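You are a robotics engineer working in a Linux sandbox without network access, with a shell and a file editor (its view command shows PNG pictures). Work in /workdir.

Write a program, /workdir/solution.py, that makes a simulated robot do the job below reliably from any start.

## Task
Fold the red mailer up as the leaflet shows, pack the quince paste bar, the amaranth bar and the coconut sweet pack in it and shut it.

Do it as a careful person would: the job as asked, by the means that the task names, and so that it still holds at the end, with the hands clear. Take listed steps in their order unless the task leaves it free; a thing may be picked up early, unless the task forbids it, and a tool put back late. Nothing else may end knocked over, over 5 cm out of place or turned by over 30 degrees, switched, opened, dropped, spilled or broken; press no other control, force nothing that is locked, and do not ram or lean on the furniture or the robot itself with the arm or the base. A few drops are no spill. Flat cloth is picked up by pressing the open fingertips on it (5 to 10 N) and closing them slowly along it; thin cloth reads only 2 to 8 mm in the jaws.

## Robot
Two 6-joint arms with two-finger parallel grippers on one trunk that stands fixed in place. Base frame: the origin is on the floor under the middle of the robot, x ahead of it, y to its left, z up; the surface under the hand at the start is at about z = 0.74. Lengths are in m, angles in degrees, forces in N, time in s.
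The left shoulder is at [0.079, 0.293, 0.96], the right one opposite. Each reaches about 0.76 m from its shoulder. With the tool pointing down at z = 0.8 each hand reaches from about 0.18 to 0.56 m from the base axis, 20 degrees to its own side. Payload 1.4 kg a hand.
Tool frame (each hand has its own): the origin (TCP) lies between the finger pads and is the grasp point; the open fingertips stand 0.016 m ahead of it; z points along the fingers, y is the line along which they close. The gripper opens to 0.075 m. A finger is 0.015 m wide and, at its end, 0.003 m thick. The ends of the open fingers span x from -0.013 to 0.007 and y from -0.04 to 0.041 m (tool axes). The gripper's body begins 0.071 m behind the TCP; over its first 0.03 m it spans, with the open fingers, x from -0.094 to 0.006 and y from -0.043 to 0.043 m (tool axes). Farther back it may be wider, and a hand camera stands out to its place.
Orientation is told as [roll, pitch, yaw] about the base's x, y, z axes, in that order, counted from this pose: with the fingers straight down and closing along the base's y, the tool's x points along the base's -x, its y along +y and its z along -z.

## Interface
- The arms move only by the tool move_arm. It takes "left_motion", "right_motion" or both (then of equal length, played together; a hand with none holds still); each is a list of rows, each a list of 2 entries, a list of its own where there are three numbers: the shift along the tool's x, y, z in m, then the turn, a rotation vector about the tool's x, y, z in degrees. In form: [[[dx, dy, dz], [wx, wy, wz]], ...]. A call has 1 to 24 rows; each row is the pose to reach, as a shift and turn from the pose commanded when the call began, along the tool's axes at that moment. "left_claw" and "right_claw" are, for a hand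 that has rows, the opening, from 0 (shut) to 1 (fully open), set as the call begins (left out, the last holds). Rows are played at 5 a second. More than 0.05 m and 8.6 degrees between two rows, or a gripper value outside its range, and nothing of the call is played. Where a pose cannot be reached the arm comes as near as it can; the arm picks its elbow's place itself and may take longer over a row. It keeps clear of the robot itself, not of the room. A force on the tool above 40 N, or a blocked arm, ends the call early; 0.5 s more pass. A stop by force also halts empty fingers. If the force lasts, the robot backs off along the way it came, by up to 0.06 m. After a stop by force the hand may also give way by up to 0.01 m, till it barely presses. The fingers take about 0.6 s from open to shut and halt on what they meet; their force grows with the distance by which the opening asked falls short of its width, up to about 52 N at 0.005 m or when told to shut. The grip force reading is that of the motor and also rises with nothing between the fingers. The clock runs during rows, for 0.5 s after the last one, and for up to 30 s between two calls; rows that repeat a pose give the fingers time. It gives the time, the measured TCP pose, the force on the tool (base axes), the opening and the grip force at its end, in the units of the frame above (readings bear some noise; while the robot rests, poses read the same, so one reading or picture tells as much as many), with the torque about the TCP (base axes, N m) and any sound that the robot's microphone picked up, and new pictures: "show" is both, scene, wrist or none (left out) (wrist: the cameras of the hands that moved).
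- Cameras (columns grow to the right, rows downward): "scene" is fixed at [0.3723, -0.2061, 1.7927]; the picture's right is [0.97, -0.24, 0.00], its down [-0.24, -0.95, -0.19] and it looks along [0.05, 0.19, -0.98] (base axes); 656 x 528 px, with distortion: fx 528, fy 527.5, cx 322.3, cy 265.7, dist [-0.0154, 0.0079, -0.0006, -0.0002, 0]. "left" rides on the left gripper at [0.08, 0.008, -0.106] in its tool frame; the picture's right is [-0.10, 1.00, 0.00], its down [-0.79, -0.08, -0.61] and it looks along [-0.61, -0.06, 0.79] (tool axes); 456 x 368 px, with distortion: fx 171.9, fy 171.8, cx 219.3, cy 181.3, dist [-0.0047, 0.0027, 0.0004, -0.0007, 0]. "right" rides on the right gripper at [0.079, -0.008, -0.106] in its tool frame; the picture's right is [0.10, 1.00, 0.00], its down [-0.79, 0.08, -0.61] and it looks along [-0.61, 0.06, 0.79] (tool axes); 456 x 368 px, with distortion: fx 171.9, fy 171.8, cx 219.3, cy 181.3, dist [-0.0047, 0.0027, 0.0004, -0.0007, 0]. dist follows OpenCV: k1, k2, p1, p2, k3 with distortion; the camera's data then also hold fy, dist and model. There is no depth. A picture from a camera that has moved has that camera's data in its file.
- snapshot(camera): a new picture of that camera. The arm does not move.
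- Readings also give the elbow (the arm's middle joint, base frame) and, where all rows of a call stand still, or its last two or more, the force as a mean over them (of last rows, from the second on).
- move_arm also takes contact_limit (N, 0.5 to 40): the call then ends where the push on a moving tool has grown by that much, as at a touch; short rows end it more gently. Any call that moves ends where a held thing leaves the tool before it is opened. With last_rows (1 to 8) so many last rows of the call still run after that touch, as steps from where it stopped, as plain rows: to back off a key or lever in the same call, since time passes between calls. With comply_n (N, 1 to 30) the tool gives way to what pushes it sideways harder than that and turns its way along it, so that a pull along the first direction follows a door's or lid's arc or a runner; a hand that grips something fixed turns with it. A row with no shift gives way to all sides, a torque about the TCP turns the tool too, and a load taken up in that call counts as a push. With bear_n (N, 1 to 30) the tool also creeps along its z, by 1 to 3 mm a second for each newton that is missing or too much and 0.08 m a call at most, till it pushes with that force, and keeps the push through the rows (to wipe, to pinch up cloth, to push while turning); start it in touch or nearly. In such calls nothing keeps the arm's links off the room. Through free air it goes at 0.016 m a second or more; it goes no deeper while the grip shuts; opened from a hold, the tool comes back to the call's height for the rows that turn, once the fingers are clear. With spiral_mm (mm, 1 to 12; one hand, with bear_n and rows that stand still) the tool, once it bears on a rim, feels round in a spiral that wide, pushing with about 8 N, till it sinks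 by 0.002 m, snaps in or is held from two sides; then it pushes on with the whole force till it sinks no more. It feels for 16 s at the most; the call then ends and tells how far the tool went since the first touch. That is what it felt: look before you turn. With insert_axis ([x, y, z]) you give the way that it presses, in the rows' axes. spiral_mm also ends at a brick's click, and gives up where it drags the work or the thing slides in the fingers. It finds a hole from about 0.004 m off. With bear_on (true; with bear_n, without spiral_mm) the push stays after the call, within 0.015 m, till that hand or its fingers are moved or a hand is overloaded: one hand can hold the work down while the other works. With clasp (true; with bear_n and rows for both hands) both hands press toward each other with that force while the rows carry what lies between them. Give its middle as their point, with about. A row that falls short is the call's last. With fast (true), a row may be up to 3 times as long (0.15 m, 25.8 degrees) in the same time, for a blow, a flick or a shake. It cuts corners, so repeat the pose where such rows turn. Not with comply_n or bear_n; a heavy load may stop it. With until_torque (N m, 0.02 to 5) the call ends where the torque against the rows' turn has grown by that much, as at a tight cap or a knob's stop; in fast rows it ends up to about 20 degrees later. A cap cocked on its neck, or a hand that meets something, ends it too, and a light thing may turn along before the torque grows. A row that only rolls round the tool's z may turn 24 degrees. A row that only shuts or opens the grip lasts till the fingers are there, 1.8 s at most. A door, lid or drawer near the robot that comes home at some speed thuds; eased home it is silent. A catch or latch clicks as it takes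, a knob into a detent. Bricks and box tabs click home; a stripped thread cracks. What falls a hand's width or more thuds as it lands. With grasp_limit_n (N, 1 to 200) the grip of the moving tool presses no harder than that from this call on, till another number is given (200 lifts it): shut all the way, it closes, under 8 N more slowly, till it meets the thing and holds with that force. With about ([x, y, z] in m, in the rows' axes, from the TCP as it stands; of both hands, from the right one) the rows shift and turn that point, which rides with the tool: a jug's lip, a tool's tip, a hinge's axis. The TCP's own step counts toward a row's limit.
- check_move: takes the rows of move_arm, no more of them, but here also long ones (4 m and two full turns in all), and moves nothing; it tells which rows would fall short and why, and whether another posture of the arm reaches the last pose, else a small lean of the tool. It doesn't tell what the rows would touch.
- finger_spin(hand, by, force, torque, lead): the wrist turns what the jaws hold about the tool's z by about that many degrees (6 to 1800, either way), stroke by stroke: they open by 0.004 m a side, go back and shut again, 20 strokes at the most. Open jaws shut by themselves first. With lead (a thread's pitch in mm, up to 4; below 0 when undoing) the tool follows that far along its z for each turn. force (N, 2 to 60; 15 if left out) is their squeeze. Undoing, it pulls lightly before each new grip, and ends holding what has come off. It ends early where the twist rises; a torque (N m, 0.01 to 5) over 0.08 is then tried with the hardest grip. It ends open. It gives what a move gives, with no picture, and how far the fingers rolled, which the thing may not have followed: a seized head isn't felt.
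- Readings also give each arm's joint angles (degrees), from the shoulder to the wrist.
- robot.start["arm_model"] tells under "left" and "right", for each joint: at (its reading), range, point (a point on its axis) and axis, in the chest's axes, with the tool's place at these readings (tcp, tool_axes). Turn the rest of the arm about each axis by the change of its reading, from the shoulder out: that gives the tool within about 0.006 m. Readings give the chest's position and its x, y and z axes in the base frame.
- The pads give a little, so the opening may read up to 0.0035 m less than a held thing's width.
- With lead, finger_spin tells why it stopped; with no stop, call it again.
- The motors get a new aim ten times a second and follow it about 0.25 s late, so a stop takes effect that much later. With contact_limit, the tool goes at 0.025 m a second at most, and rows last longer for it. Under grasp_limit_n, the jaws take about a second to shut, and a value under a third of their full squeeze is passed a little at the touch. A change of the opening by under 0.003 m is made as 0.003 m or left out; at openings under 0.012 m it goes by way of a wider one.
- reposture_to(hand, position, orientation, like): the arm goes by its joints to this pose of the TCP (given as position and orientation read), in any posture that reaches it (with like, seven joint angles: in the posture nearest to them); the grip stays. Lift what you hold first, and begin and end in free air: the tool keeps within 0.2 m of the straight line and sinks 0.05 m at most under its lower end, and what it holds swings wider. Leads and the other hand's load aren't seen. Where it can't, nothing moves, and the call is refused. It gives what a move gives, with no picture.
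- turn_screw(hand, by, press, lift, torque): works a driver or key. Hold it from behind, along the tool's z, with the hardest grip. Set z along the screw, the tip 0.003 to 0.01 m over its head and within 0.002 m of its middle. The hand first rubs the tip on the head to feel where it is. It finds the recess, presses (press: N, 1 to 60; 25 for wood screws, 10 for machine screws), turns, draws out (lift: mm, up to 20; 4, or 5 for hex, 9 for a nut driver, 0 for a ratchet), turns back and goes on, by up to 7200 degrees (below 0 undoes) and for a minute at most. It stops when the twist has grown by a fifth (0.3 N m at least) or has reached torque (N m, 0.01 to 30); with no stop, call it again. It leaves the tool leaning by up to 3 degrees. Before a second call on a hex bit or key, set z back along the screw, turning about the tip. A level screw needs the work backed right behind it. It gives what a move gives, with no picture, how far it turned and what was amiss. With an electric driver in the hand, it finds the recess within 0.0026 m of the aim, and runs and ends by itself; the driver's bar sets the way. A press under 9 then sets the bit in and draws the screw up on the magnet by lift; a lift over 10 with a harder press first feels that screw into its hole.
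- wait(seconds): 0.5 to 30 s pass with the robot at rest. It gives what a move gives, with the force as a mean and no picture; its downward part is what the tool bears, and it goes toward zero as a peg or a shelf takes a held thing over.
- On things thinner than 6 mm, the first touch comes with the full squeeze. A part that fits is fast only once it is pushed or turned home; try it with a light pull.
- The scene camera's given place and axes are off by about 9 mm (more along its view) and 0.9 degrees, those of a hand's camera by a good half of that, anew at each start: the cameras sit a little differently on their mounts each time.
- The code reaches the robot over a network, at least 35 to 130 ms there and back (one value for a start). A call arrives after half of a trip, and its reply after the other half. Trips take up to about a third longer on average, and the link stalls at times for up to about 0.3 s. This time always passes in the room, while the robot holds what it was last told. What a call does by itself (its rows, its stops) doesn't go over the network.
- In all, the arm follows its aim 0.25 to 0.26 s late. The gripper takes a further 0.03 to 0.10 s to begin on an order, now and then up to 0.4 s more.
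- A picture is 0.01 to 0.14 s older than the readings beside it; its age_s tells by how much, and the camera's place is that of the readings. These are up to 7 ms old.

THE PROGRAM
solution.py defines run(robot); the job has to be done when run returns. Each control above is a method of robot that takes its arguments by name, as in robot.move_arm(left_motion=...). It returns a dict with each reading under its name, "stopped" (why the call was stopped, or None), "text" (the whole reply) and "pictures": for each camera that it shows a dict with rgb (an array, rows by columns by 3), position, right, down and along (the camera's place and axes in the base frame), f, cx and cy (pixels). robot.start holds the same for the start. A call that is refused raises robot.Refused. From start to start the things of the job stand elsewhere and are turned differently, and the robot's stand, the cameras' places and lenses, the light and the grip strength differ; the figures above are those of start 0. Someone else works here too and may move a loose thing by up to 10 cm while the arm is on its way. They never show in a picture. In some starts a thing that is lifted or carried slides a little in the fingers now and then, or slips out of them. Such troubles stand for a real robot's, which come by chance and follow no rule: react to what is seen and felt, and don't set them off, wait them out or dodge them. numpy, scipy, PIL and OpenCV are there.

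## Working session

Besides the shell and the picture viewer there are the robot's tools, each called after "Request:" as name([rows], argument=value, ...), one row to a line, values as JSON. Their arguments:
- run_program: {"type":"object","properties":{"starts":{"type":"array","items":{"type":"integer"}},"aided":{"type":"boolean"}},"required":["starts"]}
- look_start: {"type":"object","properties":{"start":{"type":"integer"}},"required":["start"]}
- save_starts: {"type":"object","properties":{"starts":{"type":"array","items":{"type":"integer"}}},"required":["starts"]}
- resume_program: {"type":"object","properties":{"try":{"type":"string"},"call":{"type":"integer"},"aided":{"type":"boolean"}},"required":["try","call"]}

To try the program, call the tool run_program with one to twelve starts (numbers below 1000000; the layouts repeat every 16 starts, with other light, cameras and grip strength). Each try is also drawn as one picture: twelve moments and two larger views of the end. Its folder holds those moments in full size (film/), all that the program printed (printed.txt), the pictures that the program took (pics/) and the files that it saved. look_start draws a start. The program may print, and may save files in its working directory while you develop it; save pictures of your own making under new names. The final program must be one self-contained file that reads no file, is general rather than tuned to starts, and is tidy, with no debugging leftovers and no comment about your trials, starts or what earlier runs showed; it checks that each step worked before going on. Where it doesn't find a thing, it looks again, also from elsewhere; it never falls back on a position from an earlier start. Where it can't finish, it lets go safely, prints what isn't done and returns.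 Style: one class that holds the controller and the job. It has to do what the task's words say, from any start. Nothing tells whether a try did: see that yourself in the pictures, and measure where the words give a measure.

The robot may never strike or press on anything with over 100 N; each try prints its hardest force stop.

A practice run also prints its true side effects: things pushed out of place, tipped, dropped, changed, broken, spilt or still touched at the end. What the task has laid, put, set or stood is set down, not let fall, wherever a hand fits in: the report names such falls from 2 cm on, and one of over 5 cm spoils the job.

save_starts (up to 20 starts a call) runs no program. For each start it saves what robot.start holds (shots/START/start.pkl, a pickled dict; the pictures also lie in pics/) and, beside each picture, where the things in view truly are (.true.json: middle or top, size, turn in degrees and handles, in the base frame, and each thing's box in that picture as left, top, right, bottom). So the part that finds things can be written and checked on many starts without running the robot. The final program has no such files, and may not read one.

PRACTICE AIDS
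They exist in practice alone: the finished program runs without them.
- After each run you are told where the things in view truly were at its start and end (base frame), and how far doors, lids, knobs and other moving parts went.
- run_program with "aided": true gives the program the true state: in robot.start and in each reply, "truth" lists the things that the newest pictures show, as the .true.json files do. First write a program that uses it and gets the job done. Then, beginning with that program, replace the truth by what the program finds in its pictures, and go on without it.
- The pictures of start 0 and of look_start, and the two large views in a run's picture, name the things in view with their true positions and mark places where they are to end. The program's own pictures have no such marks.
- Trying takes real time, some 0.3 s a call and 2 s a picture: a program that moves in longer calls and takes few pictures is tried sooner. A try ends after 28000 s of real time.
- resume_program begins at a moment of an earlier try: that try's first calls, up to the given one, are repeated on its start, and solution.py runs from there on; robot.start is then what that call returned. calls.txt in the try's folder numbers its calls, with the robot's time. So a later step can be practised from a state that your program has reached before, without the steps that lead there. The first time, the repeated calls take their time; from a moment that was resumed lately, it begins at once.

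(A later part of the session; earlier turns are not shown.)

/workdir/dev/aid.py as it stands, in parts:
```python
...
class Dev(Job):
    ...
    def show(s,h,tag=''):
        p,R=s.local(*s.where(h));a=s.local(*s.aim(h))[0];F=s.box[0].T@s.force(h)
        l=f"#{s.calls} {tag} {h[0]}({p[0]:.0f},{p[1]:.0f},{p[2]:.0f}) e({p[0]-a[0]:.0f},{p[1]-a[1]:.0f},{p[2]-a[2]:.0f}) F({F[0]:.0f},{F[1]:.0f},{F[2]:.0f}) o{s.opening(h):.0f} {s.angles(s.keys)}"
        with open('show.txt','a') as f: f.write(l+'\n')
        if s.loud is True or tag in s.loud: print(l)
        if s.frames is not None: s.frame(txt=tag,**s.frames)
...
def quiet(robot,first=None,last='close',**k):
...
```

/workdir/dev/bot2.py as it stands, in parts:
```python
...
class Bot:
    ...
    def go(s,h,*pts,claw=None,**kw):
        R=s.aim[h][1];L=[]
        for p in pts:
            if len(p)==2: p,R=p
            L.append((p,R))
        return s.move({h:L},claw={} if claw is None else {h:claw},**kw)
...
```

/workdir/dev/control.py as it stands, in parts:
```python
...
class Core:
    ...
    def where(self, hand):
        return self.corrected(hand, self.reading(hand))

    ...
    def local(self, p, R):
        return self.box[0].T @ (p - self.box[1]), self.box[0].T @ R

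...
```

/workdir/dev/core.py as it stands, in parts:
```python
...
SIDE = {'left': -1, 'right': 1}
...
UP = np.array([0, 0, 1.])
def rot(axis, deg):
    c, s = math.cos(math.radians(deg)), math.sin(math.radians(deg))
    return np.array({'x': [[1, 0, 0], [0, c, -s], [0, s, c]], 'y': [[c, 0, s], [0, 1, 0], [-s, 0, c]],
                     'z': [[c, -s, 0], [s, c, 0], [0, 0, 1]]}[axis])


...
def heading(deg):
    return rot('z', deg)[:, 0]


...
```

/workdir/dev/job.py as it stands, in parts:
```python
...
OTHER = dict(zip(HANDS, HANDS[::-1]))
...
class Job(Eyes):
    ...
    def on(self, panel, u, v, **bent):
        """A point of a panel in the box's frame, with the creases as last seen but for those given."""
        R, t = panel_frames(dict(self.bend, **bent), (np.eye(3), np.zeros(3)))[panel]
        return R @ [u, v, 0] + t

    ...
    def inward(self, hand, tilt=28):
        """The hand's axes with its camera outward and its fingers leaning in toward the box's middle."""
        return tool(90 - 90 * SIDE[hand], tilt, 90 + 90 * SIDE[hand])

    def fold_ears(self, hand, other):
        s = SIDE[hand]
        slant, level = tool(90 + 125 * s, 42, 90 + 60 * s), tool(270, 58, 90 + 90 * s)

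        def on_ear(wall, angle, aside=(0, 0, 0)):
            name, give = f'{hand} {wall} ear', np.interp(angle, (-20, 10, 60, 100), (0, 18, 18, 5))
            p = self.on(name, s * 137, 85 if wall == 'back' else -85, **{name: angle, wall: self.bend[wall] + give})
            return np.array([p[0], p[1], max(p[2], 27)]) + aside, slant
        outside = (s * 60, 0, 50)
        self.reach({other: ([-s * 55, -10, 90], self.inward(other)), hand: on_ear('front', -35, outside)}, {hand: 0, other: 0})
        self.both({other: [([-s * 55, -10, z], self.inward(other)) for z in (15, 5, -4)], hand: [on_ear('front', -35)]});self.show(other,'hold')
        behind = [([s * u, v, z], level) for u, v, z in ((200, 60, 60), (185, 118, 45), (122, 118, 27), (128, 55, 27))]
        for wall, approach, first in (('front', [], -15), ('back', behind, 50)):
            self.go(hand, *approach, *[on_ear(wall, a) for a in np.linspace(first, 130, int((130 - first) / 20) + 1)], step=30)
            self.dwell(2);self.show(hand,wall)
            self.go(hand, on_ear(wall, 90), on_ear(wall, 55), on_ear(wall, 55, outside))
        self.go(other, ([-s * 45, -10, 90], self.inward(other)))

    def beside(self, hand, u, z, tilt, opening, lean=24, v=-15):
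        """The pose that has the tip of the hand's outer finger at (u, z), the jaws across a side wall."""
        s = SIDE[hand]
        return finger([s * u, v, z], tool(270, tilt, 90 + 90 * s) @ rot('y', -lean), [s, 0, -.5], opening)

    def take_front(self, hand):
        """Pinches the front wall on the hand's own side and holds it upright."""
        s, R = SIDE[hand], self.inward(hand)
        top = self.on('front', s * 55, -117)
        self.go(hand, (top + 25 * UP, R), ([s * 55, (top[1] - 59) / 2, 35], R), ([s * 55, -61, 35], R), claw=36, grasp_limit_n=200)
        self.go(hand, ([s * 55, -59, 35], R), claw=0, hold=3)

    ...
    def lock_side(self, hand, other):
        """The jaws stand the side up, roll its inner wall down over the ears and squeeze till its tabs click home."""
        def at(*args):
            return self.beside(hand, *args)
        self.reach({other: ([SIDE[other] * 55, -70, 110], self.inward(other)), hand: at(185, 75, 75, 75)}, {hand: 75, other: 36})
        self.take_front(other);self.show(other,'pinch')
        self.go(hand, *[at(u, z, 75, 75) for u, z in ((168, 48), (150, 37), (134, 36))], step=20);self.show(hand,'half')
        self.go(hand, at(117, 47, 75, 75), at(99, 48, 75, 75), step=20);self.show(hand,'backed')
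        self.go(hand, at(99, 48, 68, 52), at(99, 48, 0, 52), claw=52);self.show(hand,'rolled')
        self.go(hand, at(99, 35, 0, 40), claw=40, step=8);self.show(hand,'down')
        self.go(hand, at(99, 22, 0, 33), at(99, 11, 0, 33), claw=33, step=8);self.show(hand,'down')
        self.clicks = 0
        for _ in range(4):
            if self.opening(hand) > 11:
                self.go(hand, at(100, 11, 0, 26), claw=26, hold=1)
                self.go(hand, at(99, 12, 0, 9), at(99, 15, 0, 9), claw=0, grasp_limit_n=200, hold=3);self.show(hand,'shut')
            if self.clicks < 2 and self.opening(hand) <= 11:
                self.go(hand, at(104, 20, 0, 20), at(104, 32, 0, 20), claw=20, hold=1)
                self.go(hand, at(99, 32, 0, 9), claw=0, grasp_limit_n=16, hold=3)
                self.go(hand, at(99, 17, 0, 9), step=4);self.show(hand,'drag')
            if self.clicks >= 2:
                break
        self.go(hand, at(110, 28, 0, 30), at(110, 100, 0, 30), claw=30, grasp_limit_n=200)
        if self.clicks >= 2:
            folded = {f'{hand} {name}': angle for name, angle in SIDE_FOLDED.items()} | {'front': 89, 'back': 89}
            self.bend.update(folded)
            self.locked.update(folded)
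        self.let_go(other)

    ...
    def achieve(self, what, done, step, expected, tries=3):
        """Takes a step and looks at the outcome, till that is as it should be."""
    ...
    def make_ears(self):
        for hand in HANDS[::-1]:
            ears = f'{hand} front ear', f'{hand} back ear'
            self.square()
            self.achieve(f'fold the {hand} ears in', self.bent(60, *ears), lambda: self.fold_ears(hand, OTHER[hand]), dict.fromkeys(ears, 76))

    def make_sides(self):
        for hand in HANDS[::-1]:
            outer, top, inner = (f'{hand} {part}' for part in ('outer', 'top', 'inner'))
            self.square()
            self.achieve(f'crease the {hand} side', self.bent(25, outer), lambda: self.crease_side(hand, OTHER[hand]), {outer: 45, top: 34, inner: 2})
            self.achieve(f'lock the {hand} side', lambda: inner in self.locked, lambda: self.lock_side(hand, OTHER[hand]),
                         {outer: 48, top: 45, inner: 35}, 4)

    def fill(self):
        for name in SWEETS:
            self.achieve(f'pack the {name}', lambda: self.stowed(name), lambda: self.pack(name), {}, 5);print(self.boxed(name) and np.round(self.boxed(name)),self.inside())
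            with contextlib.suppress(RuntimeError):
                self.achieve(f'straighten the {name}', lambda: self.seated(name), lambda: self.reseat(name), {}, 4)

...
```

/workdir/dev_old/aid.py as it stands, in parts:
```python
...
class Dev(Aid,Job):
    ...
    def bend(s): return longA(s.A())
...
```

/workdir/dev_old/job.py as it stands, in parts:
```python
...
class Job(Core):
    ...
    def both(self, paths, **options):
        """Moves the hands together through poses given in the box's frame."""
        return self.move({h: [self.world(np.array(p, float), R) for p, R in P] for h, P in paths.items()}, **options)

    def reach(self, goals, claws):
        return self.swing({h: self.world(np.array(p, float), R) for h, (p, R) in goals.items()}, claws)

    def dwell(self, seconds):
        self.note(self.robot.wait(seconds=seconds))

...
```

```bash
cd /workdir; python - <<'E'
s=open('dev/job.py').read()
a=s.index("    def take_front(self, hand):");b=s.index("        self.go(hand, at(99, 48, 68, 52), at(99, 48, 0, 52), claw=52)")
new='''    def on_front(self, hand, lean=0, z=33):
        """The pose that pinches the front wall on the hand's own side, leaning it outward unless it is locked."""
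        lean = min(lean, 0) if 'front' in self.locked else lean
        return [SIDE[hand] * 55, -59 - lean / 3.5, z], rot('x', lean) @ self.inward(hand)

    def take_front(self, hand, other, waiting, opening):
        """One hand pinches the front wall and holds it upright, while the other one goes to wait beside the box."""
        s, R = SIDE[hand], self.inward(hand)
        top = self.on('front', s * 55, -117)
        self.reach({hand: ([s * 55, -70, 110], R), other: waiting}, {hand: 36, other: opening})
        self.go(hand, (top + 25 * UP, R), ([s * 55, (top[1] - 59) / 2, 35], R), ([s * 55, -61, 35], R))
        self.go(hand, self.on_front(hand, z=35), claw=0, hold=3);self.show(hand,'pinch')

    def let_go(self, hand):
        p, R = self.local(*self.where(hand))
        self.go(hand, (p, R), (p, R), (p + 75 * UP, R), claw=36, grasp_limit_n=200)

    def crease_side(self, hand, other):
        """The other hand tips the box, so that a finger gets under the side, and leans the front wall out, so that its ear gives way.
        The finger sweeps the side up and over. If the side's top is creased already, it bears on the wall below that."""
        tilt, opening, short = (68, 75, 25) if self.bend[f'{hand} top'] + self.bend[f'{hand} inner'] > 18 else (55, 48, 0)

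        def at(u, z, skew=24, tilt=55):
            return self.beside(hand, u, z, tilt, opening, skew, -32)

        def around(u, z, radius, angle, *leans):
            return at(*(np.array([u, z]) + radius * heading(angle)[:2]), *leans)
        self.take_front(other, hand, at(238, 40, 0, tilt), opening)
        self.both({other: [self.on_front(other, -10, 68)], hand: [at(238, 8, 0, tilt)]}, step=20, hold=1);self.show(other,'lift')
        self.go(hand, at(170 - short, 8, 0, tilt), step=15);self.show(hand,'under')
        if self.opening(other) < 1.2:
            raise RuntimeError('the front wall slipped from the fingers')
        self.go(other, self.on_front(other, 12), step=15);self.show(hand,'lowered')
        self.go(hand, *[around(98, 0, radius - short, a, min(24, a / 2), tilt) for radius, a in ((74, 16), (75, 32), (77, 50))], step=20);self.show(hand,'half')
        self.both({hand: [around(98, 0, 80 - short, 70, 24, tilt), around(98, 0, 86, 90)], other: [self.on_front(other)]}, step=20);self.show(hand,'up')
        self.go(hand, *[around(90, 58, 44, a) for a in (95, 120, 145, 165)], step=20)
        self.show(hand,'over')
        self.go(hand, at(70, 98), at(120, 100), at(168, 80))
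        self.show(hand,'off')

    def lock_side(self, hand, other):
        """The jaws stand the side up, roll its inner wall down over the ears and squeeze till its tabs click home."""
        def at(*args):
            return self.beside(hand, *args)
        if self.bend[f'{hand} outer'] < 25:
            self.crease_side(hand, other)
            self.go(hand, at(168, 75, 75, 75), at(165, 48, 75, 75), claw=75)
        else:
            low = np.interp(self.bend[f'{hand} top'] + self.bend[f'{hand} inner'], (42, 52), (48, 34))
            self.take_front(other, hand, at(185, 75, 75, 75), 75)
            self.both({hand: [at(168, 48, 75, 75), at(152, low, 75, 75), at(128, low, 75, 75)], other: [self.on_front(other, 12)]}, step=20);self.show(hand,'half')
        self.both({hand: [at(99, 48, 75, 75)], other: [self.on_front(other)]}, step=20);self.show(hand,'backed')
'''
s=s[:a]+new+s[b:]
old=s[s.index("            self.achieve(f'crease the {hand} side'"):s.index("    def fill(self):")]
s=s.replace(old,"""            self.achieve(f'lock the {hand} side', lambda: inner in self.locked, lambda: self.lock_side(hand, OTHER[hand]),
                         {outer: 48, top: 45, inner: 35}, 5)

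""")
s=s.replace("np.linspace(first, 130, int((130 - first) / 20) + 1)], step=30)\n            self.dwell(2)","np.linspace(first, 142, int((142 - first) / 20) + 1)], step=30)\n            self.dwell(3)")
s=s.replace("dict.fromkeys(ears, 76)","dict.fromkeys(ears, 79)")
open('dev/job.py','w').write(s)
E
grep -n "142\|ears, 79" dev/job.py | cut -c1-160; grep "==" runs/100_start41/log.txt | head -12
cat > solution.py <<'E'
import sys
sys.path.insert(0,'/workdir/dev')
from aid import *
def run(robot):
    quiet(robot,'make_ears','make_sides')
E
```

```text
192:            self.go(hand, *approach, *[on_ear(wall, a) for a in np.linspace(first, 142, int((142 - first) / 20) + 1)], step=30)
590:            self.achieve(f'fold the {hand} ears in', self.bent(60, *ears), lambda: self.fold_ears(hand, OTHER[hand]), dict.fromkeys(ears, 79))
== start the flaps @100 t=127
== start the flaps @120 t=155
== raise the back wall @134 t=174
== raise the front wall @156 t=218
== set the box straight @174 t=251
== fold the right ears in @188 t=273
== fold the left ears in @206 t=304
== lock the right side @224 t=336
== lock the right side @251 t=373
== lock the right side @290 t=429
== end @332 t=489
```

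Request:
resume_program(try="100_start41", call=188, aided=true)

```text
start 41: the program ran to its end; ended at 424 s after 97 calls; force stops 0; side effects: none; picture: runs/108_start41/film.png
truly, at the start (base frame, m): red mailer middle [0.428, 0.205, 0.741], turned -58.0 degrees; quince paste bar middle [0.291, 0.439, 0.75], turned -42.0 degrees; red mailer inside top [0.431, 0.207, 0.743], turned -58.0 degrees; amaranth bar middle [0.466, 0.524, 0.749], turned 162.0 degrees; coconut sweet pack middle [0.379, -0.205, 0.749], turned 129.0 degrees; red mailer left front ear middle [0.29, 0.262, 0.741], turned to -0.0 degrees (shut 90.0, open 0.0); red mailer left inner wall middle [0.326, 0.367, 0.741], turned to 0.0 degrees (shut 90.0, open 0.0); red mailer left wall top middle [0.343, 0.34, 0.741], turned to 0.0 degrees (shut 90.0, open 0.0); red mailer left outer wall middle [0.36, 0.313, 0.741], turned to -0.0 degrees (shut 90.0, open 0.0); red mailer right front ear middle [0.418, 0.056, 0.741], turned to -0.0 degrees (shut 90.0, open 0.0); red mailer front wall middle [0.353, 0.158, 0.741], turned to 0.0 degrees (shut 90.0, open 0.0); red mailer left back ear middle [0.437, 0.353, 0.741], turned to 0.0 degrees (shut 90.0, open 0.0); red mailer right outer wall middle [0.495, 0.096, 0.741], turned to -0.0 degrees (shut 90.0, open 0.0); red mailer right wall top middle [0.512, 0.069, 0.741], turned to 0.0 degrees (shut 90.0, open 0.0); red mailer back wall middle [0.502, 0.251, 0.741], turned to -0.0 degrees (shut 90.0, open 0.0); red mailer right inner wall middle [0.529, 0.042, 0.741], turned to 0.0 degrees (shut 90.0, open 0.0)
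truly, at the end (base frame, m): red mailer middle [0.399, -0.001, 0.741], turned -89.0 degrees; quince paste bar middle [0.291, 0.439, 0.75], turned -42.0 degrees; red mailer inside top [0.403, -0.001, 0.743], turned -89.0 degrees; amaranth bar middle [0.466, 0.524, 0.749], turned 162.0 degrees; coconut sweet pack middle [0.427, -0.38, 0.749], turned 89.0 degrees; red mailer left wall top middle [0.398, 0.094, 0.8], turned to 79.9 degrees (shut 90.0, open 0.0); red mailer left lid wing middle [0.472, 0.108, 0.856], turned to 0.1 degrees (shut 90.0, open 0.0); red mailer right wall top middle [0.4, -0.096, 0.8], turned to 79.8 degrees (shut 90.0, open 0.0); red mailer right lid wing middle [0.475, -0.108, 0.856], turned to 0.7 degrees (shut 90.0, open 0.0); red mailer left outer wall middle [0.398, 0.098, 0.771], turned to 89.6 degrees (shut 90.0, open 0.0); red mailer left inner wall middle [0.398, 0.09, 0.772], turned to 99.3 degrees (shut 90.0, open 0.0); red mailer right outer wall middle [0.4, -0.099, 0.771], turned to 89.6 degrees (shut 90.0, open 0.0); red mailer right inner wall middle [0.4, -0.092, 0.772], turned to 99.4 degrees (shut 90.0, open 0.0); red mailer tuck flap middle [0.492, 0.0, 0.936], turned to 4.0 degrees (shut 90.0, open 0.0); red mailer front wall middle [0.34, -0.002, 0.77], turned to 89.5 degrees (shut 90.0, open 0.0); red mailer lid middle [0.473, 0.0, 0.855], turned to -13.5 degrees (shut 90.0, open 0.0)
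truly, parts that move: red mailer left front ear turns from 90 (shut) to 0 (open) degrees: -0 at the start, -5.4 to 144 on the way, 89.5 at the end; red mailer left inner wall turns from 90 (shut) to 0 (open) degrees: 0 at the start, 0 to 104.7 on the way, 99.3 at the end; red mailer left wall top turns from 90 (shut) to 0 (open) degrees: 0 at the start, 0 to 99.5 on the way, 79.9 at the end; red mailer left outer wall turns from 90 (shut) to 0 (open) degrees: -0 at the start, -0 to 90.4 on the way, 89.6 at the end; red mailer right front ear turns from 90 (shut) to 0 (open) degrees: -0 at the start, -5.4 to 137.5 on the way, 89.5 at the end; red mailer front wall turns from 90 (shut) to 0 (open) degrees: 0 at the start, 0 to 137.3 on the way, 89.5 at the end; red mailer left back ear turns from 90 (shut) to 0 (open) degrees: 0 at the start, -78.9 to 145.6 on the way, 89.5 at the end; red mailer right outer wall turns from 90 (shut) to 0 (open) degrees: -0 at the start, -0 to 90.4 on the way, 89.6 at the end
retries {}
L=-14 T=4 li=99 lw=0 ri=99 rw=1 |0,-1,0 r1,-0,-0 qui -441,-103,11 y47 t0 | ama -524,73,8 y71 t0 | coc 379,24,9 y-2 t0 |
```

```bash
cd /workdir; d=$(ls -d runs/108*); cat $d/log.txt | cut -c1-150; grep -E " (front|back|half|up|backed) " $d/show.txt | sed -E 's/ (L|T|[lr]w)=-?[0-9]+//g' | cut -c1-150
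```

```text
resumed 0.3 188
== fold the right ears in @188 t=273
look rfe=78 rbe=80(83) [392.  -3. -90.] err [ 1. -0.  0.] 0.89 1s
== fold the left ears in @206 t=306
look lfe=82 lbe=83 [392.  -3. -90.] err [1. 0. 0.] 0.89 1s
== lock the right side @224 t=340
   ># 244 heard: click, click
look ro=90 rt=80 ri=99 [398.  -1. -89.] err [ 1. -1.  0.] 0.90 1s
== lock the left side @254 t=381
   ># 270 stopped in row 2 (left hand): the held thing left the tool; the commanded pose is now the measured one
   ># 275 heard: click, click
look lo=90 lt=80 li=99 [399.  -1. -89.] err [1. 0. 0.] 0.78 1s
== end @285 t=424
#192 front r(64,-33,30) e(2,3,0) F(0,1,-1) o0 B=90 F=73 lbe=-45 rbe=-45 rfe=138 |0,-2,0 r0,-0,-0
#196 back r(63,29,26) e(1,-0,-1) F(1,-2,1) o0 B=86 F=73 lbe=-45 rbe=141 rfe=78 |1,-2,0 r-0,0,-0
#210 front l(-63,-36,31) e(-2,1,-1) F(-1,2,-1) o0 B=86 F=73 lbe=-45 lfe=144 rbe=80 rfe=78 |-1,-0,0 r-0,-0,-0
#214 back l(-64,32,27) e(-2,0,0) F(-1,-2,1) o0 B=88 F=73 lbe=146 lfe=82 rbe=80 rfe=78 |-1,-0,0 r-0,0,-0
#231 half r(136,-32,77) e(2,-0,-1) F(0,-1,-4) o48 B=86 F=78 lbe=82 lfe=82 rbe=81 rfe=78 ri=4 ro=47 rt=5 |-1,7,1 r-0,-0,-0
#232 up r(86,-33,105) e(2,-1,-1) F(2,1,-2) o48 B=86 F=89 lbe=82 lfe=82 rbe=89 rfe=89 ri=4 ro=87 rt=5 |-1,6,1 r-0,-0,0
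#236 backed r(89,-16,87) e(-0,-1,2) F(3,-2,2) o75 B=84 F=89 lbe=82 lfe=82 rbe=90 rfe=90 ri=1 ro=90 rt=32 |-2,6,0 r0,0,0
#261 half l(-135,-30,75) e(-1,2,-4) F(-2,2,-5) o48 B=88 F=89 lbe=85 lfe=86 li=3 lo=47 lt=4 rbe=90 rfe=90 ri=99 ro=90 rt=80 |1,-0,1 r0,0,-1
#262 up l(-85,-31,103) e(-1,1,-3) F(-1,2,-1) o48 B=88 F=89 lbe=90 lfe=90 li=3 lo=90 lt=4 rbe=90 rfe=90 ri=99 ro=90 rt=80 |1,-0,1 r0,0,-1
#266 backed l(-90,-12,84) e(-1,3,-1) F(-7,-2,5) o75 B=88 F=90 lbe=90 lfe=90 li=1 lo=90 lt=35 rbe=90 rfe=90 ri=99 ro=90 rt=80 |2,1,0 r0,0,-2
```

```bash
cd /workdir; cp dev/stub.py solution.py; cat solution.py
```

```text
import sys
sys.path.insert(0,'/workdir/dev')
from aid import *
def run(robot): quiet(robot)
```

Request:
run_program(starts=[64,65,66,67,68,69,70,72,74,75,78,79], aided=true)

```text
start 64: the program ran to its end; ended at 721 s after 471 calls; force stops 0; side effects: none; picture: runs/109_start64/film.png
truly, at the start (base frame, m): red mailer middle [0.472, -0.105, 0.741], turned 144.0 degrees; quince paste bar middle [0.359, 0.245, 0.75], turned 42.0 degrees; red mailer inside top [0.47, -0.108, 0.743], turned 144.0 degrees; amaranth bar middle [0.494, 0.198, 0.749], turned 178.0 degrees; coconut sweet pack middle [0.661, -0.349, 0.749], turned -10.0 degrees; red mailer lid middle [0.371, -0.247, 0.741], turned to -0.0 degrees (shut 90.0, open 0.0); red mailer right lid wing middle [0.282, -0.184, 0.741], turned to 0.0 degrees (shut 90.0, open 0.0); red mailer back wall middle [0.421, -0.177, 0.741], turned to -0.0 degrees (shut 90.0, open 0.0); red mailer tuck flap middle [0.322, -0.314, 0.741], turned to -0.0 degrees (shut 90.0, open 0.0); red mailer right back ear middle [0.324, -0.105, 0.741], turned to 0.0 degrees (shut 90.0, open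 0.0); red mailer right inner wall middle [0.317, 0.007, 0.741], turned to 0.0 degrees (shut 90.0, open 0.0); red mailer right wall top middle [0.343, -0.012, 0.741], turned to 0.0 degrees (shut 90.0, open 0.0); red mailer left lid wing middle [0.458, -0.311, 0.741], turned to 0.0 degrees (shut 90.0, open 0.0); red mailer right outer wall middle [0.369, -0.031, 0.741], turned to -0.0 degrees (shut 90.0, open 0.0); red mailer left back ear middle [0.52, -0.246, 0.741], turned to 0.0 degrees (shut 90.0, open 0.0); red mailer right front ear middle [0.425, 0.036, 0.741], turned to -0.0 degrees (shut 90.0, open 0.0)
truly, at the end (base frame, m): red mailer left wall top middle [0.354, 0.091, 0.8], turned to 82.7 degrees (shut 90.0, open 0.0); red mailer right wall top middle [0.392, -0.096, 0.8], turned to 81.4 degrees (shut 90.0, open 0.0); red mailer left outer wall middle [0.354, 0.094, 0.771], turned to 89.6 degrees (shut 90.0, open 0.0); red mailer left lid wing middle [0.356, 0.083, 0.776], turned to 90.1 degrees (shut 90.0, open 0.0); red mailer left inner wall middle [0.355, 0.087, 0.772], turned to 96.6 degrees (shut 90.0, open 0.0); red mailer right outer wall middle [0.393, -0.099, 0.771], turned to 89.6 degrees (shut 90.0, open 0.0); red mailer right inner wall middle [0.392, -0.092, 0.772], turned to 97.8 degrees (shut 90.0, open 0.0); red mailer front wall middle [0.315, -0.014, 0.77], turned to 89.6 degrees (shut 90.0, open 0.0); red mailer tuck flap middle [0.318, -0.014, 0.769], turned to 88.0 degrees (shut 90.0, open 0.0); red mailer lid middle [0.374, -0.002, 0.797], turned to 91.5 degrees (shut 90.0, open 0.0); red mailer back wall middle [0.431, 0.009, 0.771], turned to 90.8 degrees (shut 90.0, open 0.0)
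truly, parts that move: red mailer lid turns from 90 (shut) to 0 (open) degrees: -0 at the start, -32.8 to 91.5 on the way, 91.5 at the end; red mailer right lid wing turns from 90 (shut) to 0 (open) degrees: 0 at the start, 0 to 172 on the way, 90 at the end; red mailer back wall turns from 90 (shut) to 0 (open) degrees: -0 at the start, -0 to 160.9 on the way, 90.8 at the end; red mailer tuck flap turns from 90 (shut) to 0 (open) degrees: -0 at the start, -0 to 110.3 on the way, 88 at the end; red mailer right back ear turns from 90 (shut) to 0 (open) degrees: 0 at the start, -78.2 to 146.6 on the way, 89.5 at the end; red mailer right inner wall turns from 90 (shut) to 0 (open) degrees: 0 at the start, 0 to 111.1 on the way, 97.8 at the end; red mailer right wall top turns from 90 (shut) to 0 (open) degrees: 0 at the start, 0 to 98.9 on the way, 81.4 at the end; red mailer left lid wing turns from 90 (shut) to 0 (open) degrees: 0 at the start, 0 to 172 on the way, 90.1 at the end
retries {'start the flaps': 2, 'set the box straight': 3}
The mailer is folded, packed and shut.
L=92 T=88 li=97 lw=90 ri=98 rw=90 |0,1,-0 r-0,-0,0 qui 52,5,13 y0 t0 | ama -53,13,12 y0 t0 | coc -4,9,12 y-2 t0 |

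start 65: the program ran to its end; ended at 677 s after 443 calls; force stops 1, the hardest at 40 N; side effects: none; picture: runs/109_start65/film.png
truly, at the start (base frame, m): red mailer middle [0.465, -0.091, 0.741], turned 28.0 degrees; quince paste bar middle [0.363, 0.269, 0.75], turned -73.0 degrees; red mailer inside top [0.464, -0.088, 0.743], turned 28.0 degrees; amaranth bar middle [0.551, 0.308, 0.749], turned 145.0 degrees; coconut sweet pack middle [0.444, -0.336, 0.749], turned 18.0 degrees; red mailer left outer wall middle [0.352, -0.151, 0.741], turned to -0.0 degrees (shut 90.0, open 0.0); red mailer left wall top middle [0.324, -0.166, 0.741], turned to 0.0 degrees (shut 90.0, open 0.0); red mailer tuck flap middle [0.346, 0.136, 0.741], turned to -0.0 degrees (shut 90.0, open 0.0); red mailer left inner wall middle [0.296, -0.18, 0.741], turned to 0.0 degrees (shut 90.0, open 0.0); red mailer left front ear middle [0.399, -0.224, 0.741], turned to -0.0 degrees (shut 90.0, open 0.0); red mailer left back ear middle [0.318, -0.071, 0.741], turned to 0.0 degrees (shut 90.0, open 0.0); red mailer right lid wing middle [0.48, 0.115, 0.741], turned to 0.0 degrees (shut 90.0, open 0.0); red mailer lid middle [0.384, 0.063, 0.741], turned to -0.0 degrees (shut 90.0, open 0.0); red mailer front wall middle [0.506, -0.169, 0.741], turned to 0.0 degrees (shut 90.0, open 0.0); red mailer back wall middle [0.424, -0.013, 0.741], turned to -0.0 degrees (shut 90.0, open 0.0); red mailer left lid wing middle [0.288, 0.014, 0.741], turned to 0.0 degrees (shut 90.0, open 0.0)
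truly, at the end (base frame, m): red mailer left wall top middle [0.355, 0.092, 0.8], turned to 81.6 degrees (shut 90.0, open 0.0); red mailer right wall top middle [0.395, -0.094, 0.8], turned to 80.3 degrees (shut 90.0, open 0.0); red mailer left outer wall middle [0.354, 0.095, 0.771], turned to 89.6 degrees (shut 90.0, open 0.0); red mailer left inner wall middle [0.356, 0.088, 0.772], turned to 97.7 degrees (shut 90.0, open 0.0); red mailer left lid wing middle [0.357, 0.084, 0.776], turned to 90.2 degrees (shut 90.0, open 0.0); red mailer right outer wall middle [0.396, -0.097, 0.771], turned to 89.6 degrees (shut 90.0, open 0.0); red mailer right lid wing middle [0.393, -0.086, 0.776], turned to 90.3 degrees (shut 90.0, open 0.0); red mailer right inner wall middle [0.394, -0.091, 0.772], turned to 98.9 degrees (shut 90.0, open 0.0); red mailer front wall middle [0.317, -0.014, 0.77], turned to 89.6 degrees (shut 90.0, open 0.0); red mailer tuck flap middle [0.32, -0.013, 0.769], turned to 88.0 degrees (shut 90.0, open 0.0); red mailer lid middle [0.376, -0.001, 0.797], turned to 91.5 degrees (shut 90.0, open 0.0); red mailer back wall middle [0.432, 0.011, 0.771], turned to 90.8 degrees (shut 90.0, open 0.0)
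truly, parts that move: red mailer left outer wall turns from 90 (shut) to 0 (open) degrees: -0 at the start, -0 to 90.4 on the way, 89.6 at the end; red mailer left wall top turns from 90 (shut) to 0 (open) degrees: 0 at the start, 0 to 99.6 on the way, 81.6 at the end; red mailer tuck flap turns from 90 (shut) to 0 (open) degrees: -0 at the start, -0.7 to 105.4 on the way, 88 at the end; red mailer left inner wall turns from 90 (shut) to 0 (open) degrees: 0 at the start, 0 to 109.3 on the way, 97.7 at the end; red mailer left front ear turns from 90 (shut) to 0 (open) degrees: -0 at the start, -10.4 to 141.2 on the way, 89.5 at the end; red mailer left back ear turns from 90 (shut) to 0 (open) degrees: 0 at the start, -78.9 to 142 on the way, 89.5 at the end; red mailer right lid wing turns from 90 (shut) to 0 (open) degrees: 0 at the start, 0 to 172 on the way, 90.3 at the end; red mailer lid turns from 90 (shut) to 0 (open) degrees: -0 at the start, -30.4 to 91.5 on the way, 91.5 at the end
retries {'start the flaps': 2, 'set the box straight': 2}
   ># 66 stopped in row 12 (right hand): the force on the tool passed its limit at 40 N (the readings are from after the stop
The mailer is folded, packed and shut.
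L=92 T=88 li=98 lw=90 ri=99 rw=90 |0,1,0 r-0,0,0 qui 55,6,13 y2 t0 | ama -55,4,12 y-1 t0 | coc 0,2,12 y-1 t0 |

start 66: the program ran to its end; ended at 690 s after 463 calls; force stops 0; side effects: none; picture: runs/109_start66/film.png
truly, at the start (base frame, m): red mailer middle [0.446, -0.118, 0.741], turned -89.0 degrees; quince paste bar middle [0.678, 0.136, 0.75], turned -60.0 degrees; red mailer inside top [0.45, -0.118, 0.743], turned -89.0 degrees; amaranth bar middle [0.52, 0.244, 0.749], turned 161.0 degrees; coconut sweet pack middle [0.603, -0.348, 0.749], turned -165.0 degrees; red mailer front wall middle [0.358, -0.119, 0.741], turned to 0.0 degrees (shut 90.0, open 0.0); red mailer right front ear middle [0.361, -0.24, 0.741], turned to -0.0 degrees (shut 90.0, open 0.0); red mailer right outer wall middle [0.447, -0.246, 0.741], turned to -0.0 degrees (shut 90.0, open 0.0); red mailer left front ear middle [0.358, 0.002, 0.741], turned to -0.0 degrees (shut 90.0, open 0.0); red mailer right wall top middle [0.448, -0.278, 0.741], turned to 0.0 degrees (shut 90.0, open 0.0); red mailer right inner wall middle [0.448, -0.31, 0.741], turned to 0.0 degrees (shut 90.0, open 0.0); red mailer left outer wall middle [0.445, 0.009, 0.741], turned to -0.0 degrees (shut 90.0, open 0.0); red mailer back wall middle [0.534, -0.117, 0.741], turned to -0.0 degrees (shut 90.0, open 0.0); red mailer right back ear middle [0.534, -0.238, 0.741], turned to 0.0 degrees (shut 90.0, open 0.0); red mailer left wall top middle [0.444, 0.041, 0.741], turned to 0.0 degrees (shut 90.0, open 0.0); red mailer left inner wall middle [0.444, 0.073, 0.741], turned to 0.0 degrees (shut 90.0, open 0.0)
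truly, at the end (base frame, m): red mailer left wall top middle [0.364, 0.09, 0.8], turned to 80.6 degrees (shut 90.0, open 0.0); red mailer right wall top middle [0.4, -0.097, 0.8], turned to 80.5 degrees (shut 90.0, open 0.0); red mailer left outer wall middle [0.363, 0.093, 0.771], turned to 89.6 degrees (shut 90.0, open 0.0); red mailer left inner wall middle [0.364, 0.087, 0.772], turned to 98.6 degrees (shut 90.0, open 0.0); red mailer left lid wing middle [0.366, 0.082, 0.776], turned to 90.0 degrees (shut 90.0, open 0.0); red mailer right outer wall middle [0.401, -0.1, 0.771], turned to 89.6 degrees (shut 90.0, open 0.0); red mailer right inner wall middle [0.4, -0.093, 0.772], turned to 98.7 degrees (shut 90.0, open 0.0); red mailer front wall middle [0.324, -0.015, 0.77], turned to 89.6 degrees (shut 90.0, open 0.0); red mailer tuck flap middle [0.327, -0.014, 0.769], turned to 88.0 degrees (shut 90.0, open 0.0); red mailer lid middle [0.383, -0.003, 0.797], turned to 91.5 degrees (shut 90.0, open 0.0); red mailer back wall middle [0.439, 0.008, 0.771], turned to 90.8 degrees (shut 90.0, open 0.0)
truly, parts that move: red mailer front wall turns from 90 (shut) to 0 (open) degrees: 0 at the start, 0 to 138.2 on the way, 89.6 at the end; red mailer right front ear turns from 90 (shut) to 0 (open) degrees: -0 at the start, -7.1 to 144.8 on the way, 89.5 at the end; red mailer right outer wall turns from 90 (shut) to 0 (open) degrees: -0 at the start, -0.3 to 90.5 on the way, 89.6 at the end; red mailer left front ear turns from 90 (shut) to 0 (open) degrees: -0 at the start, -7.1 to 146.8 on the way, 89.5 at the end; red mailer right wall top turns from 90 (shut) to 0 (open) degrees: 0 at the start, -0.2 to 98.8 on the way, 80.5 at the end; red mailer right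 inner wall turns from 90 (shut) to 0 (open) degrees: 0 at the start, 0 to 109.1 on the way, 98.7 at the end; red mailer left outer wall turns from 90 (shut) to 0 (open) degrees: -0 at the start, -0 to 90.4 on the way, 89.6 at the end; red mailer back wall turns from 90 (shut) to 0 (open) degrees: -0 at the start, -0.1 to 161.2 on the way, 90.8 at the end
retries {'set the box straight': 2}
The mailer is folded, packed and shut.
L=92 T=88 li=99 lw=90 ri=99 rw=90 |1,0,-0 r-0,-0,0 qui 54,2,13 y2 t0 | ama -58,4,12 y-1 t0 | coc -1,1,12 y-0 t0 |

start 67: the program ran to its end; ended at 712 s after 451 calls; force stops 0; side effects: none; picture: runs/109_start67/film.png
truly, at the start (base frame, m): red mailer middle [0.475, -0.072, 0.741], turned -54.0 degrees; quince paste bar middle [0.386, 0.192, 0.75], turned -78.0 degrees; red mailer inside top [0.479, -0.069, 0.743], turned -54.0 degrees; amaranth bar middle [0.504, 0.41, 0.749], turned -97.0 degrees; coconut sweet pack middle [0.448, -0.377, 0.749], turned -29.0 degrees; red mailer front wall middle [0.405, -0.124, 0.741], turned to 0.0 degrees (shut 90.0, open 0.0); red mailer left inner wall middle [0.362, 0.082, 0.741], turned to 0.0 degrees (shut 90.0, open 0.0); red mailer left front ear middle [0.334, -0.026, 0.741], turned to -0.0 degrees (shut 90.0, open 0.0); red mailer left wall top middle [0.381, 0.057, 0.741], turned to 0.0 degrees (shut 90.0, open 0.0); red mailer left outer wall middle [0.4, 0.031, 0.741], turned to -0.0 degrees (shut 90.0, open 0.0); red mailer right front ear middle [0.478, -0.221, 0.741], turned to -0.0 degrees (shut 90.0, open 0.0); red mailer left back ear middle [0.473, 0.077, 0.741], turned to 0.0 degrees (shut 90.0, open 0.0); red mailer right outer wall middle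 [0.551, -0.174, 0.741], turned to -0.0 degrees (shut 90.0, open 0.0); red mailer left lid wing middle [0.552, 0.12, 0.741], turned to 0.0 degrees (shut 90.0, open 0.0); red mailer right wall top middle [0.57, -0.2, 0.741], turned to 0.0 degrees (shut 90.0, open 0.0); red mailer back wall middle [0.546, -0.019, 0.741], turned to -0.0 degrees (shut 90.0, open 0.0)
truly, at the end (base frame, m): red mailer left wall top middle [0.36, 0.093, 0.8], turned to 82.7 degrees (shut 90.0, open 0.0); red mailer right wall top middle [0.4, -0.093, 0.8], turned to 80.1 degrees (shut 90.0, open 0.0); red mailer left outer wall middle [0.36, 0.096, 0.771], turned to 89.6 degrees (shut 90.0, open 0.0); red mailer left lid wing middle [0.362, 0.085, 0.776], turned to 90.2 degrees (shut 90.0, open 0.0); red mailer left inner wall middle [0.361, 0.089, 0.772], turned to 96.6 degrees (shut 90.0, open 0.0); red mailer right outer wall middle [0.401, -0.096, 0.771], turned to 89.6 degrees (shut 90.0, open 0.0); red mailer right inner wall middle [0.4, -0.089, 0.772], turned to 99.0 degrees (shut 90.0, open 0.0); red mailer front wall middle [0.322, -0.013, 0.77], turned to 89.5 degrees (shut 90.0, open 0.0); red mailer tuck flap middle [0.325, -0.012, 0.769], turned to 88.0 degrees (shut 90.0, open 0.0); red mailer lid middle [0.381, 0.0, 0.797], turned to 91.5 degrees (shut 90.0, open 0.0); red mailer back wall middle [0.438, 0.012, 0.771], turned to 90.8 degrees (shut 90.0, open 0.0)
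truly, parts that move: red mailer front wall turns from 90 (shut) to 0 (open) degrees: 0 at the start, 0 to 138.4 on the way, 89.5 at the end; red mailer left inner wall turns from 90 (shut) to 0 (open) degrees: 0 at the start, 0 to 110.5 on the way, 96.6 at the end; red mailer left front ear turns from 90 (shut) to 0 (open) degrees: -0 at the start, -7.6 to 146.4 on the way, 89.5 at the end; red mailer left wall top turns from 90 (shut) to 0 (open) degrees: 0 at the start, -0.1 to 99.6 on the way, 82.7 at the end; red mailer left outer wall turns from 90 (shut) to 0 (open) degrees: -0 at the start, -0.4 to 90.4 on the way, 89.6 at the end; red mailer right front ear turns from 90 (shut) to 0 (open) degrees: -0 at the start, -7.6 to 140.9 on the way, 89.5 at the end; red mailer left back ear turns from 90 (shut) to 0 (open) degrees: 0 at the start, -78.9 to 147.4 on the way, 89.5 at the end; red mailer right outer wall turns from 90 (shut) to 0 (open) degrees: -0 at the start, -0 to 90.4 on the way, 89.6 at the end
retries {'start the flaps': 2, 'set the box straight': 3}
The mailer is folded, packed and shut.
L=92 T=88 li=97 lw=90 ri=99 rw=91 |0,0,-0 r-0,-0,0 qui 52,5,13 y3 t0 | ama -57,3,12 y-1 t0 | coc -3,0,12 y1 t0 |

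start 68: the program ran to its end; ended at 630 s after 405 calls; force stops 0; side effects: none; picture: runs/109_start68/film.png
truly, at the start (base frame, m): red mailer middle [0.508, 0.201, 0.741], turned -162.0 degrees; quince paste bar middle [0.399, 0.447, 0.75], turned 147.0 degrees; amaranth bar middle [0.631, 0.394, 0.749], turned -125.0 degrees; coconut sweet pack middle [0.408, -0.181, 0.749], turned 136.0 degrees; red mailer right front ear middle [0.366, 0.246, 0.741], turned to -0.0 degrees (shut 90.0, open 0.0); red mailer right inner wall middle [0.326, 0.141, 0.741], turned to 0.0 degrees (shut 90.0, open 0.0); red mailer front wall middle [0.481, 0.284, 0.741], turned to 0.0 degrees (shut 90.0, open 0.0); red mailer right wall top middle [0.356, 0.151, 0.741], turned to 0.0 degrees (shut 90.0, open 0.0); red mailer right back ear middle [0.42, 0.081, 0.741], turned to 0.0 degrees (shut 90.0, open 0.0); red mailer right outer wall middle [0.387, 0.161, 0.741], turned to -0.0 degrees (shut 90.0, open 0.0); red mailer right lid wing middle [0.46, 0.0, 0.741], turned to 0.0 degrees (shut 90.0, open 0.0); red mailer left front ear middle [0.596, 0.321, 0.741], turned to -0.0 degrees (shut 90.0, open 0.0); red mailer back wall middle [0.536, 0.117, 0.741], turned to -0.0 degrees (shut 90.0, open 0.0); red mailer lid middle [0.562, 0.035, 0.741], turned to -0.0 degrees (shut 90.0, open 0.0); red mailer left outer wall middle [0.629, 0.241, 0.741], turned to -0.0 degrees (shut 90.0, open 0.0); red mailer left wall top middle [0.66, 0.251, 0.741], turned to 0.0 degrees (shut 90.0, open 0.0)
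truly, at the end (base frame, m): red mailer left wall top middle [0.365, 0.093, 0.8], turned to 80.5 degrees (shut 90.0, open 0.0); red mailer right wall top middle [0.402, -0.093, 0.8], turned to 82.0 degrees (shut 90.0, open 0.0); red mailer left outer wall middle [0.364, 0.097, 0.771], turned to 89.6 degrees (shut 90.0, open 0.0); red mailer left inner wall middle [0.365, 0.09, 0.772], turned to 98.7 degrees (shut 90.0, open 0.0); red mailer left lid wing middle [0.367, 0.085, 0.776], turned to 90.2 degrees (shut 90.0, open 0.0); red mailer right outer wall middle [0.402, -0.097, 0.771], turned to 89.6 degrees (shut 90.0, open 0.0); red mailer right lid wing middle [0.4, -0.085, 0.776], turned to 90.5 degrees (shut 90.0, open 0.0); red mailer right inner wall middle [0.401, -0.09, 0.772], turned to 97.2 degrees (shut 90.0, open 0.0); red mailer front wall middle [0.325, -0.012, 0.77], turned to 89.2 degrees (shut 90.0, open 0.0); red mailer tuck flap middle [0.328, -0.011, 0.769], turned to 88.1 degrees (shut 90.0, open 0.0); red mailer lid middle [0.384, 0.0, 0.797], turned to 91.4 degrees (shut 90.0, open 0.0); red mailer back wall middle [0.441, 0.011, 0.771], turned to 90.9 degrees (shut 90.0, open 0.0)
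truly, parts that move: red mailer right front ear turns from 90 (shut) to 0 (open) degrees: -0 at the start, -13.9 to 140.7 on the way, 89.5 at the end; red mailer right inner wall turns from 90 (shut) to 0 (open) degrees: 0 at the start, 0 to 110.6 on the way, 97.2 at the end; red mailer front wall turns from 90 (shut) to 0 (open) degrees: 0 at the start, 0 to 141.4 on the way, 89.2 at the end; red mailer right wall top turns from 90 (shut) to 0 (open) degrees: 0 at the start, 0 to 99.3 on the way, 82 at the end; red mailer right back ear turns from 90 (shut) to 0 (open) degrees: 0 at the start, -78.8 to 147.3 on the way, 89.5 at the end; red mailer right outer wall turns from 90 (shut) to 0 (open) degrees: -0 at the start, -0.1 to 90.4 on the way, 89.6 at the end; red mailer right lid wing turns from 90 (shut) to 0 (open) degrees: 0 at the start, 0 to 172 on the way, 90.5 at the end; red mailer left front ear turns from 90 (shut) to 0 (open) degrees: -0 at the start, -13.9 to 148.3 on the way, 89.5 at the end
retries {'set the box straight': 2}
The mailer is folded, packed and shut.
L=91 T=88 li=99 lw=90 ri=97 rw=90 |-0,1,-0 r-0,0,0 qui 53,7,13 y2 t0 | ama -57,6,12 y-0 t0 | coc -2,5,12 y-0 t0 |

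start 69: the program ran to its end; ended at 646 s after 428 calls; force stops 0; side effects: none; picture: runs/109_start69/film.png
truly, at the start (base frame, m): red mailer middle [0.453, 0.074, 0.741], turned 69.0 degrees; quince paste bar middle [0.362, 0.413, 0.75], turned 158.0 degrees; red mailer inside top [0.45, 0.075, 0.743], turned 69.0 degrees; amaranth bar middle [0.476, 0.407, 0.749], turned 61.0 degrees; coconut sweet pack middle [0.346, -0.312, 0.749], turned -16.0 degrees; red mailer left back ear middle [0.33, -0.009, 0.741], turned to 0.0 degrees (shut 90.0, open 0.0); red mailer left lid wing middle [0.251, 0.034, 0.741], turned to 0.0 degrees (shut 90.0, open 0.0); red mailer left wall top middle [0.397, -0.076, 0.741], turned to 0.0 degrees (shut 90.0, open 0.0); red mailer left inner wall middle [0.386, -0.106, 0.741], turned to 0.0 degrees (shut 90.0, open 0.0); red mailer left outer wall middle [0.408, -0.046, 0.741], turned to -0.0 degrees (shut 90.0, open 0.0); red mailer lid middle [0.29, 0.135, 0.741], turned to -0.0 degrees (shut 90.0, open 0.0); red mailer back wall middle [0.371, 0.105, 0.741], turned to -0.0 degrees (shut 90.0, open 0.0); red mailer tuck flap middle [0.212, 0.164, 0.741], turned to -0.0 degrees (shut 90.0, open 0.0); red mailer left front ear middle [0.492, -0.07, 0.741], turned to -0.0 degrees (shut 90.0, open 0.0); red mailer front wall middle [0.535, 0.043, 0.741], turned to 0.0 degrees (shut 90.0, open 0.0); red mailer right lid wing middle [0.327, 0.237, 0.741], turned to 0.0 degrees (shut 90.0, open 0.0)
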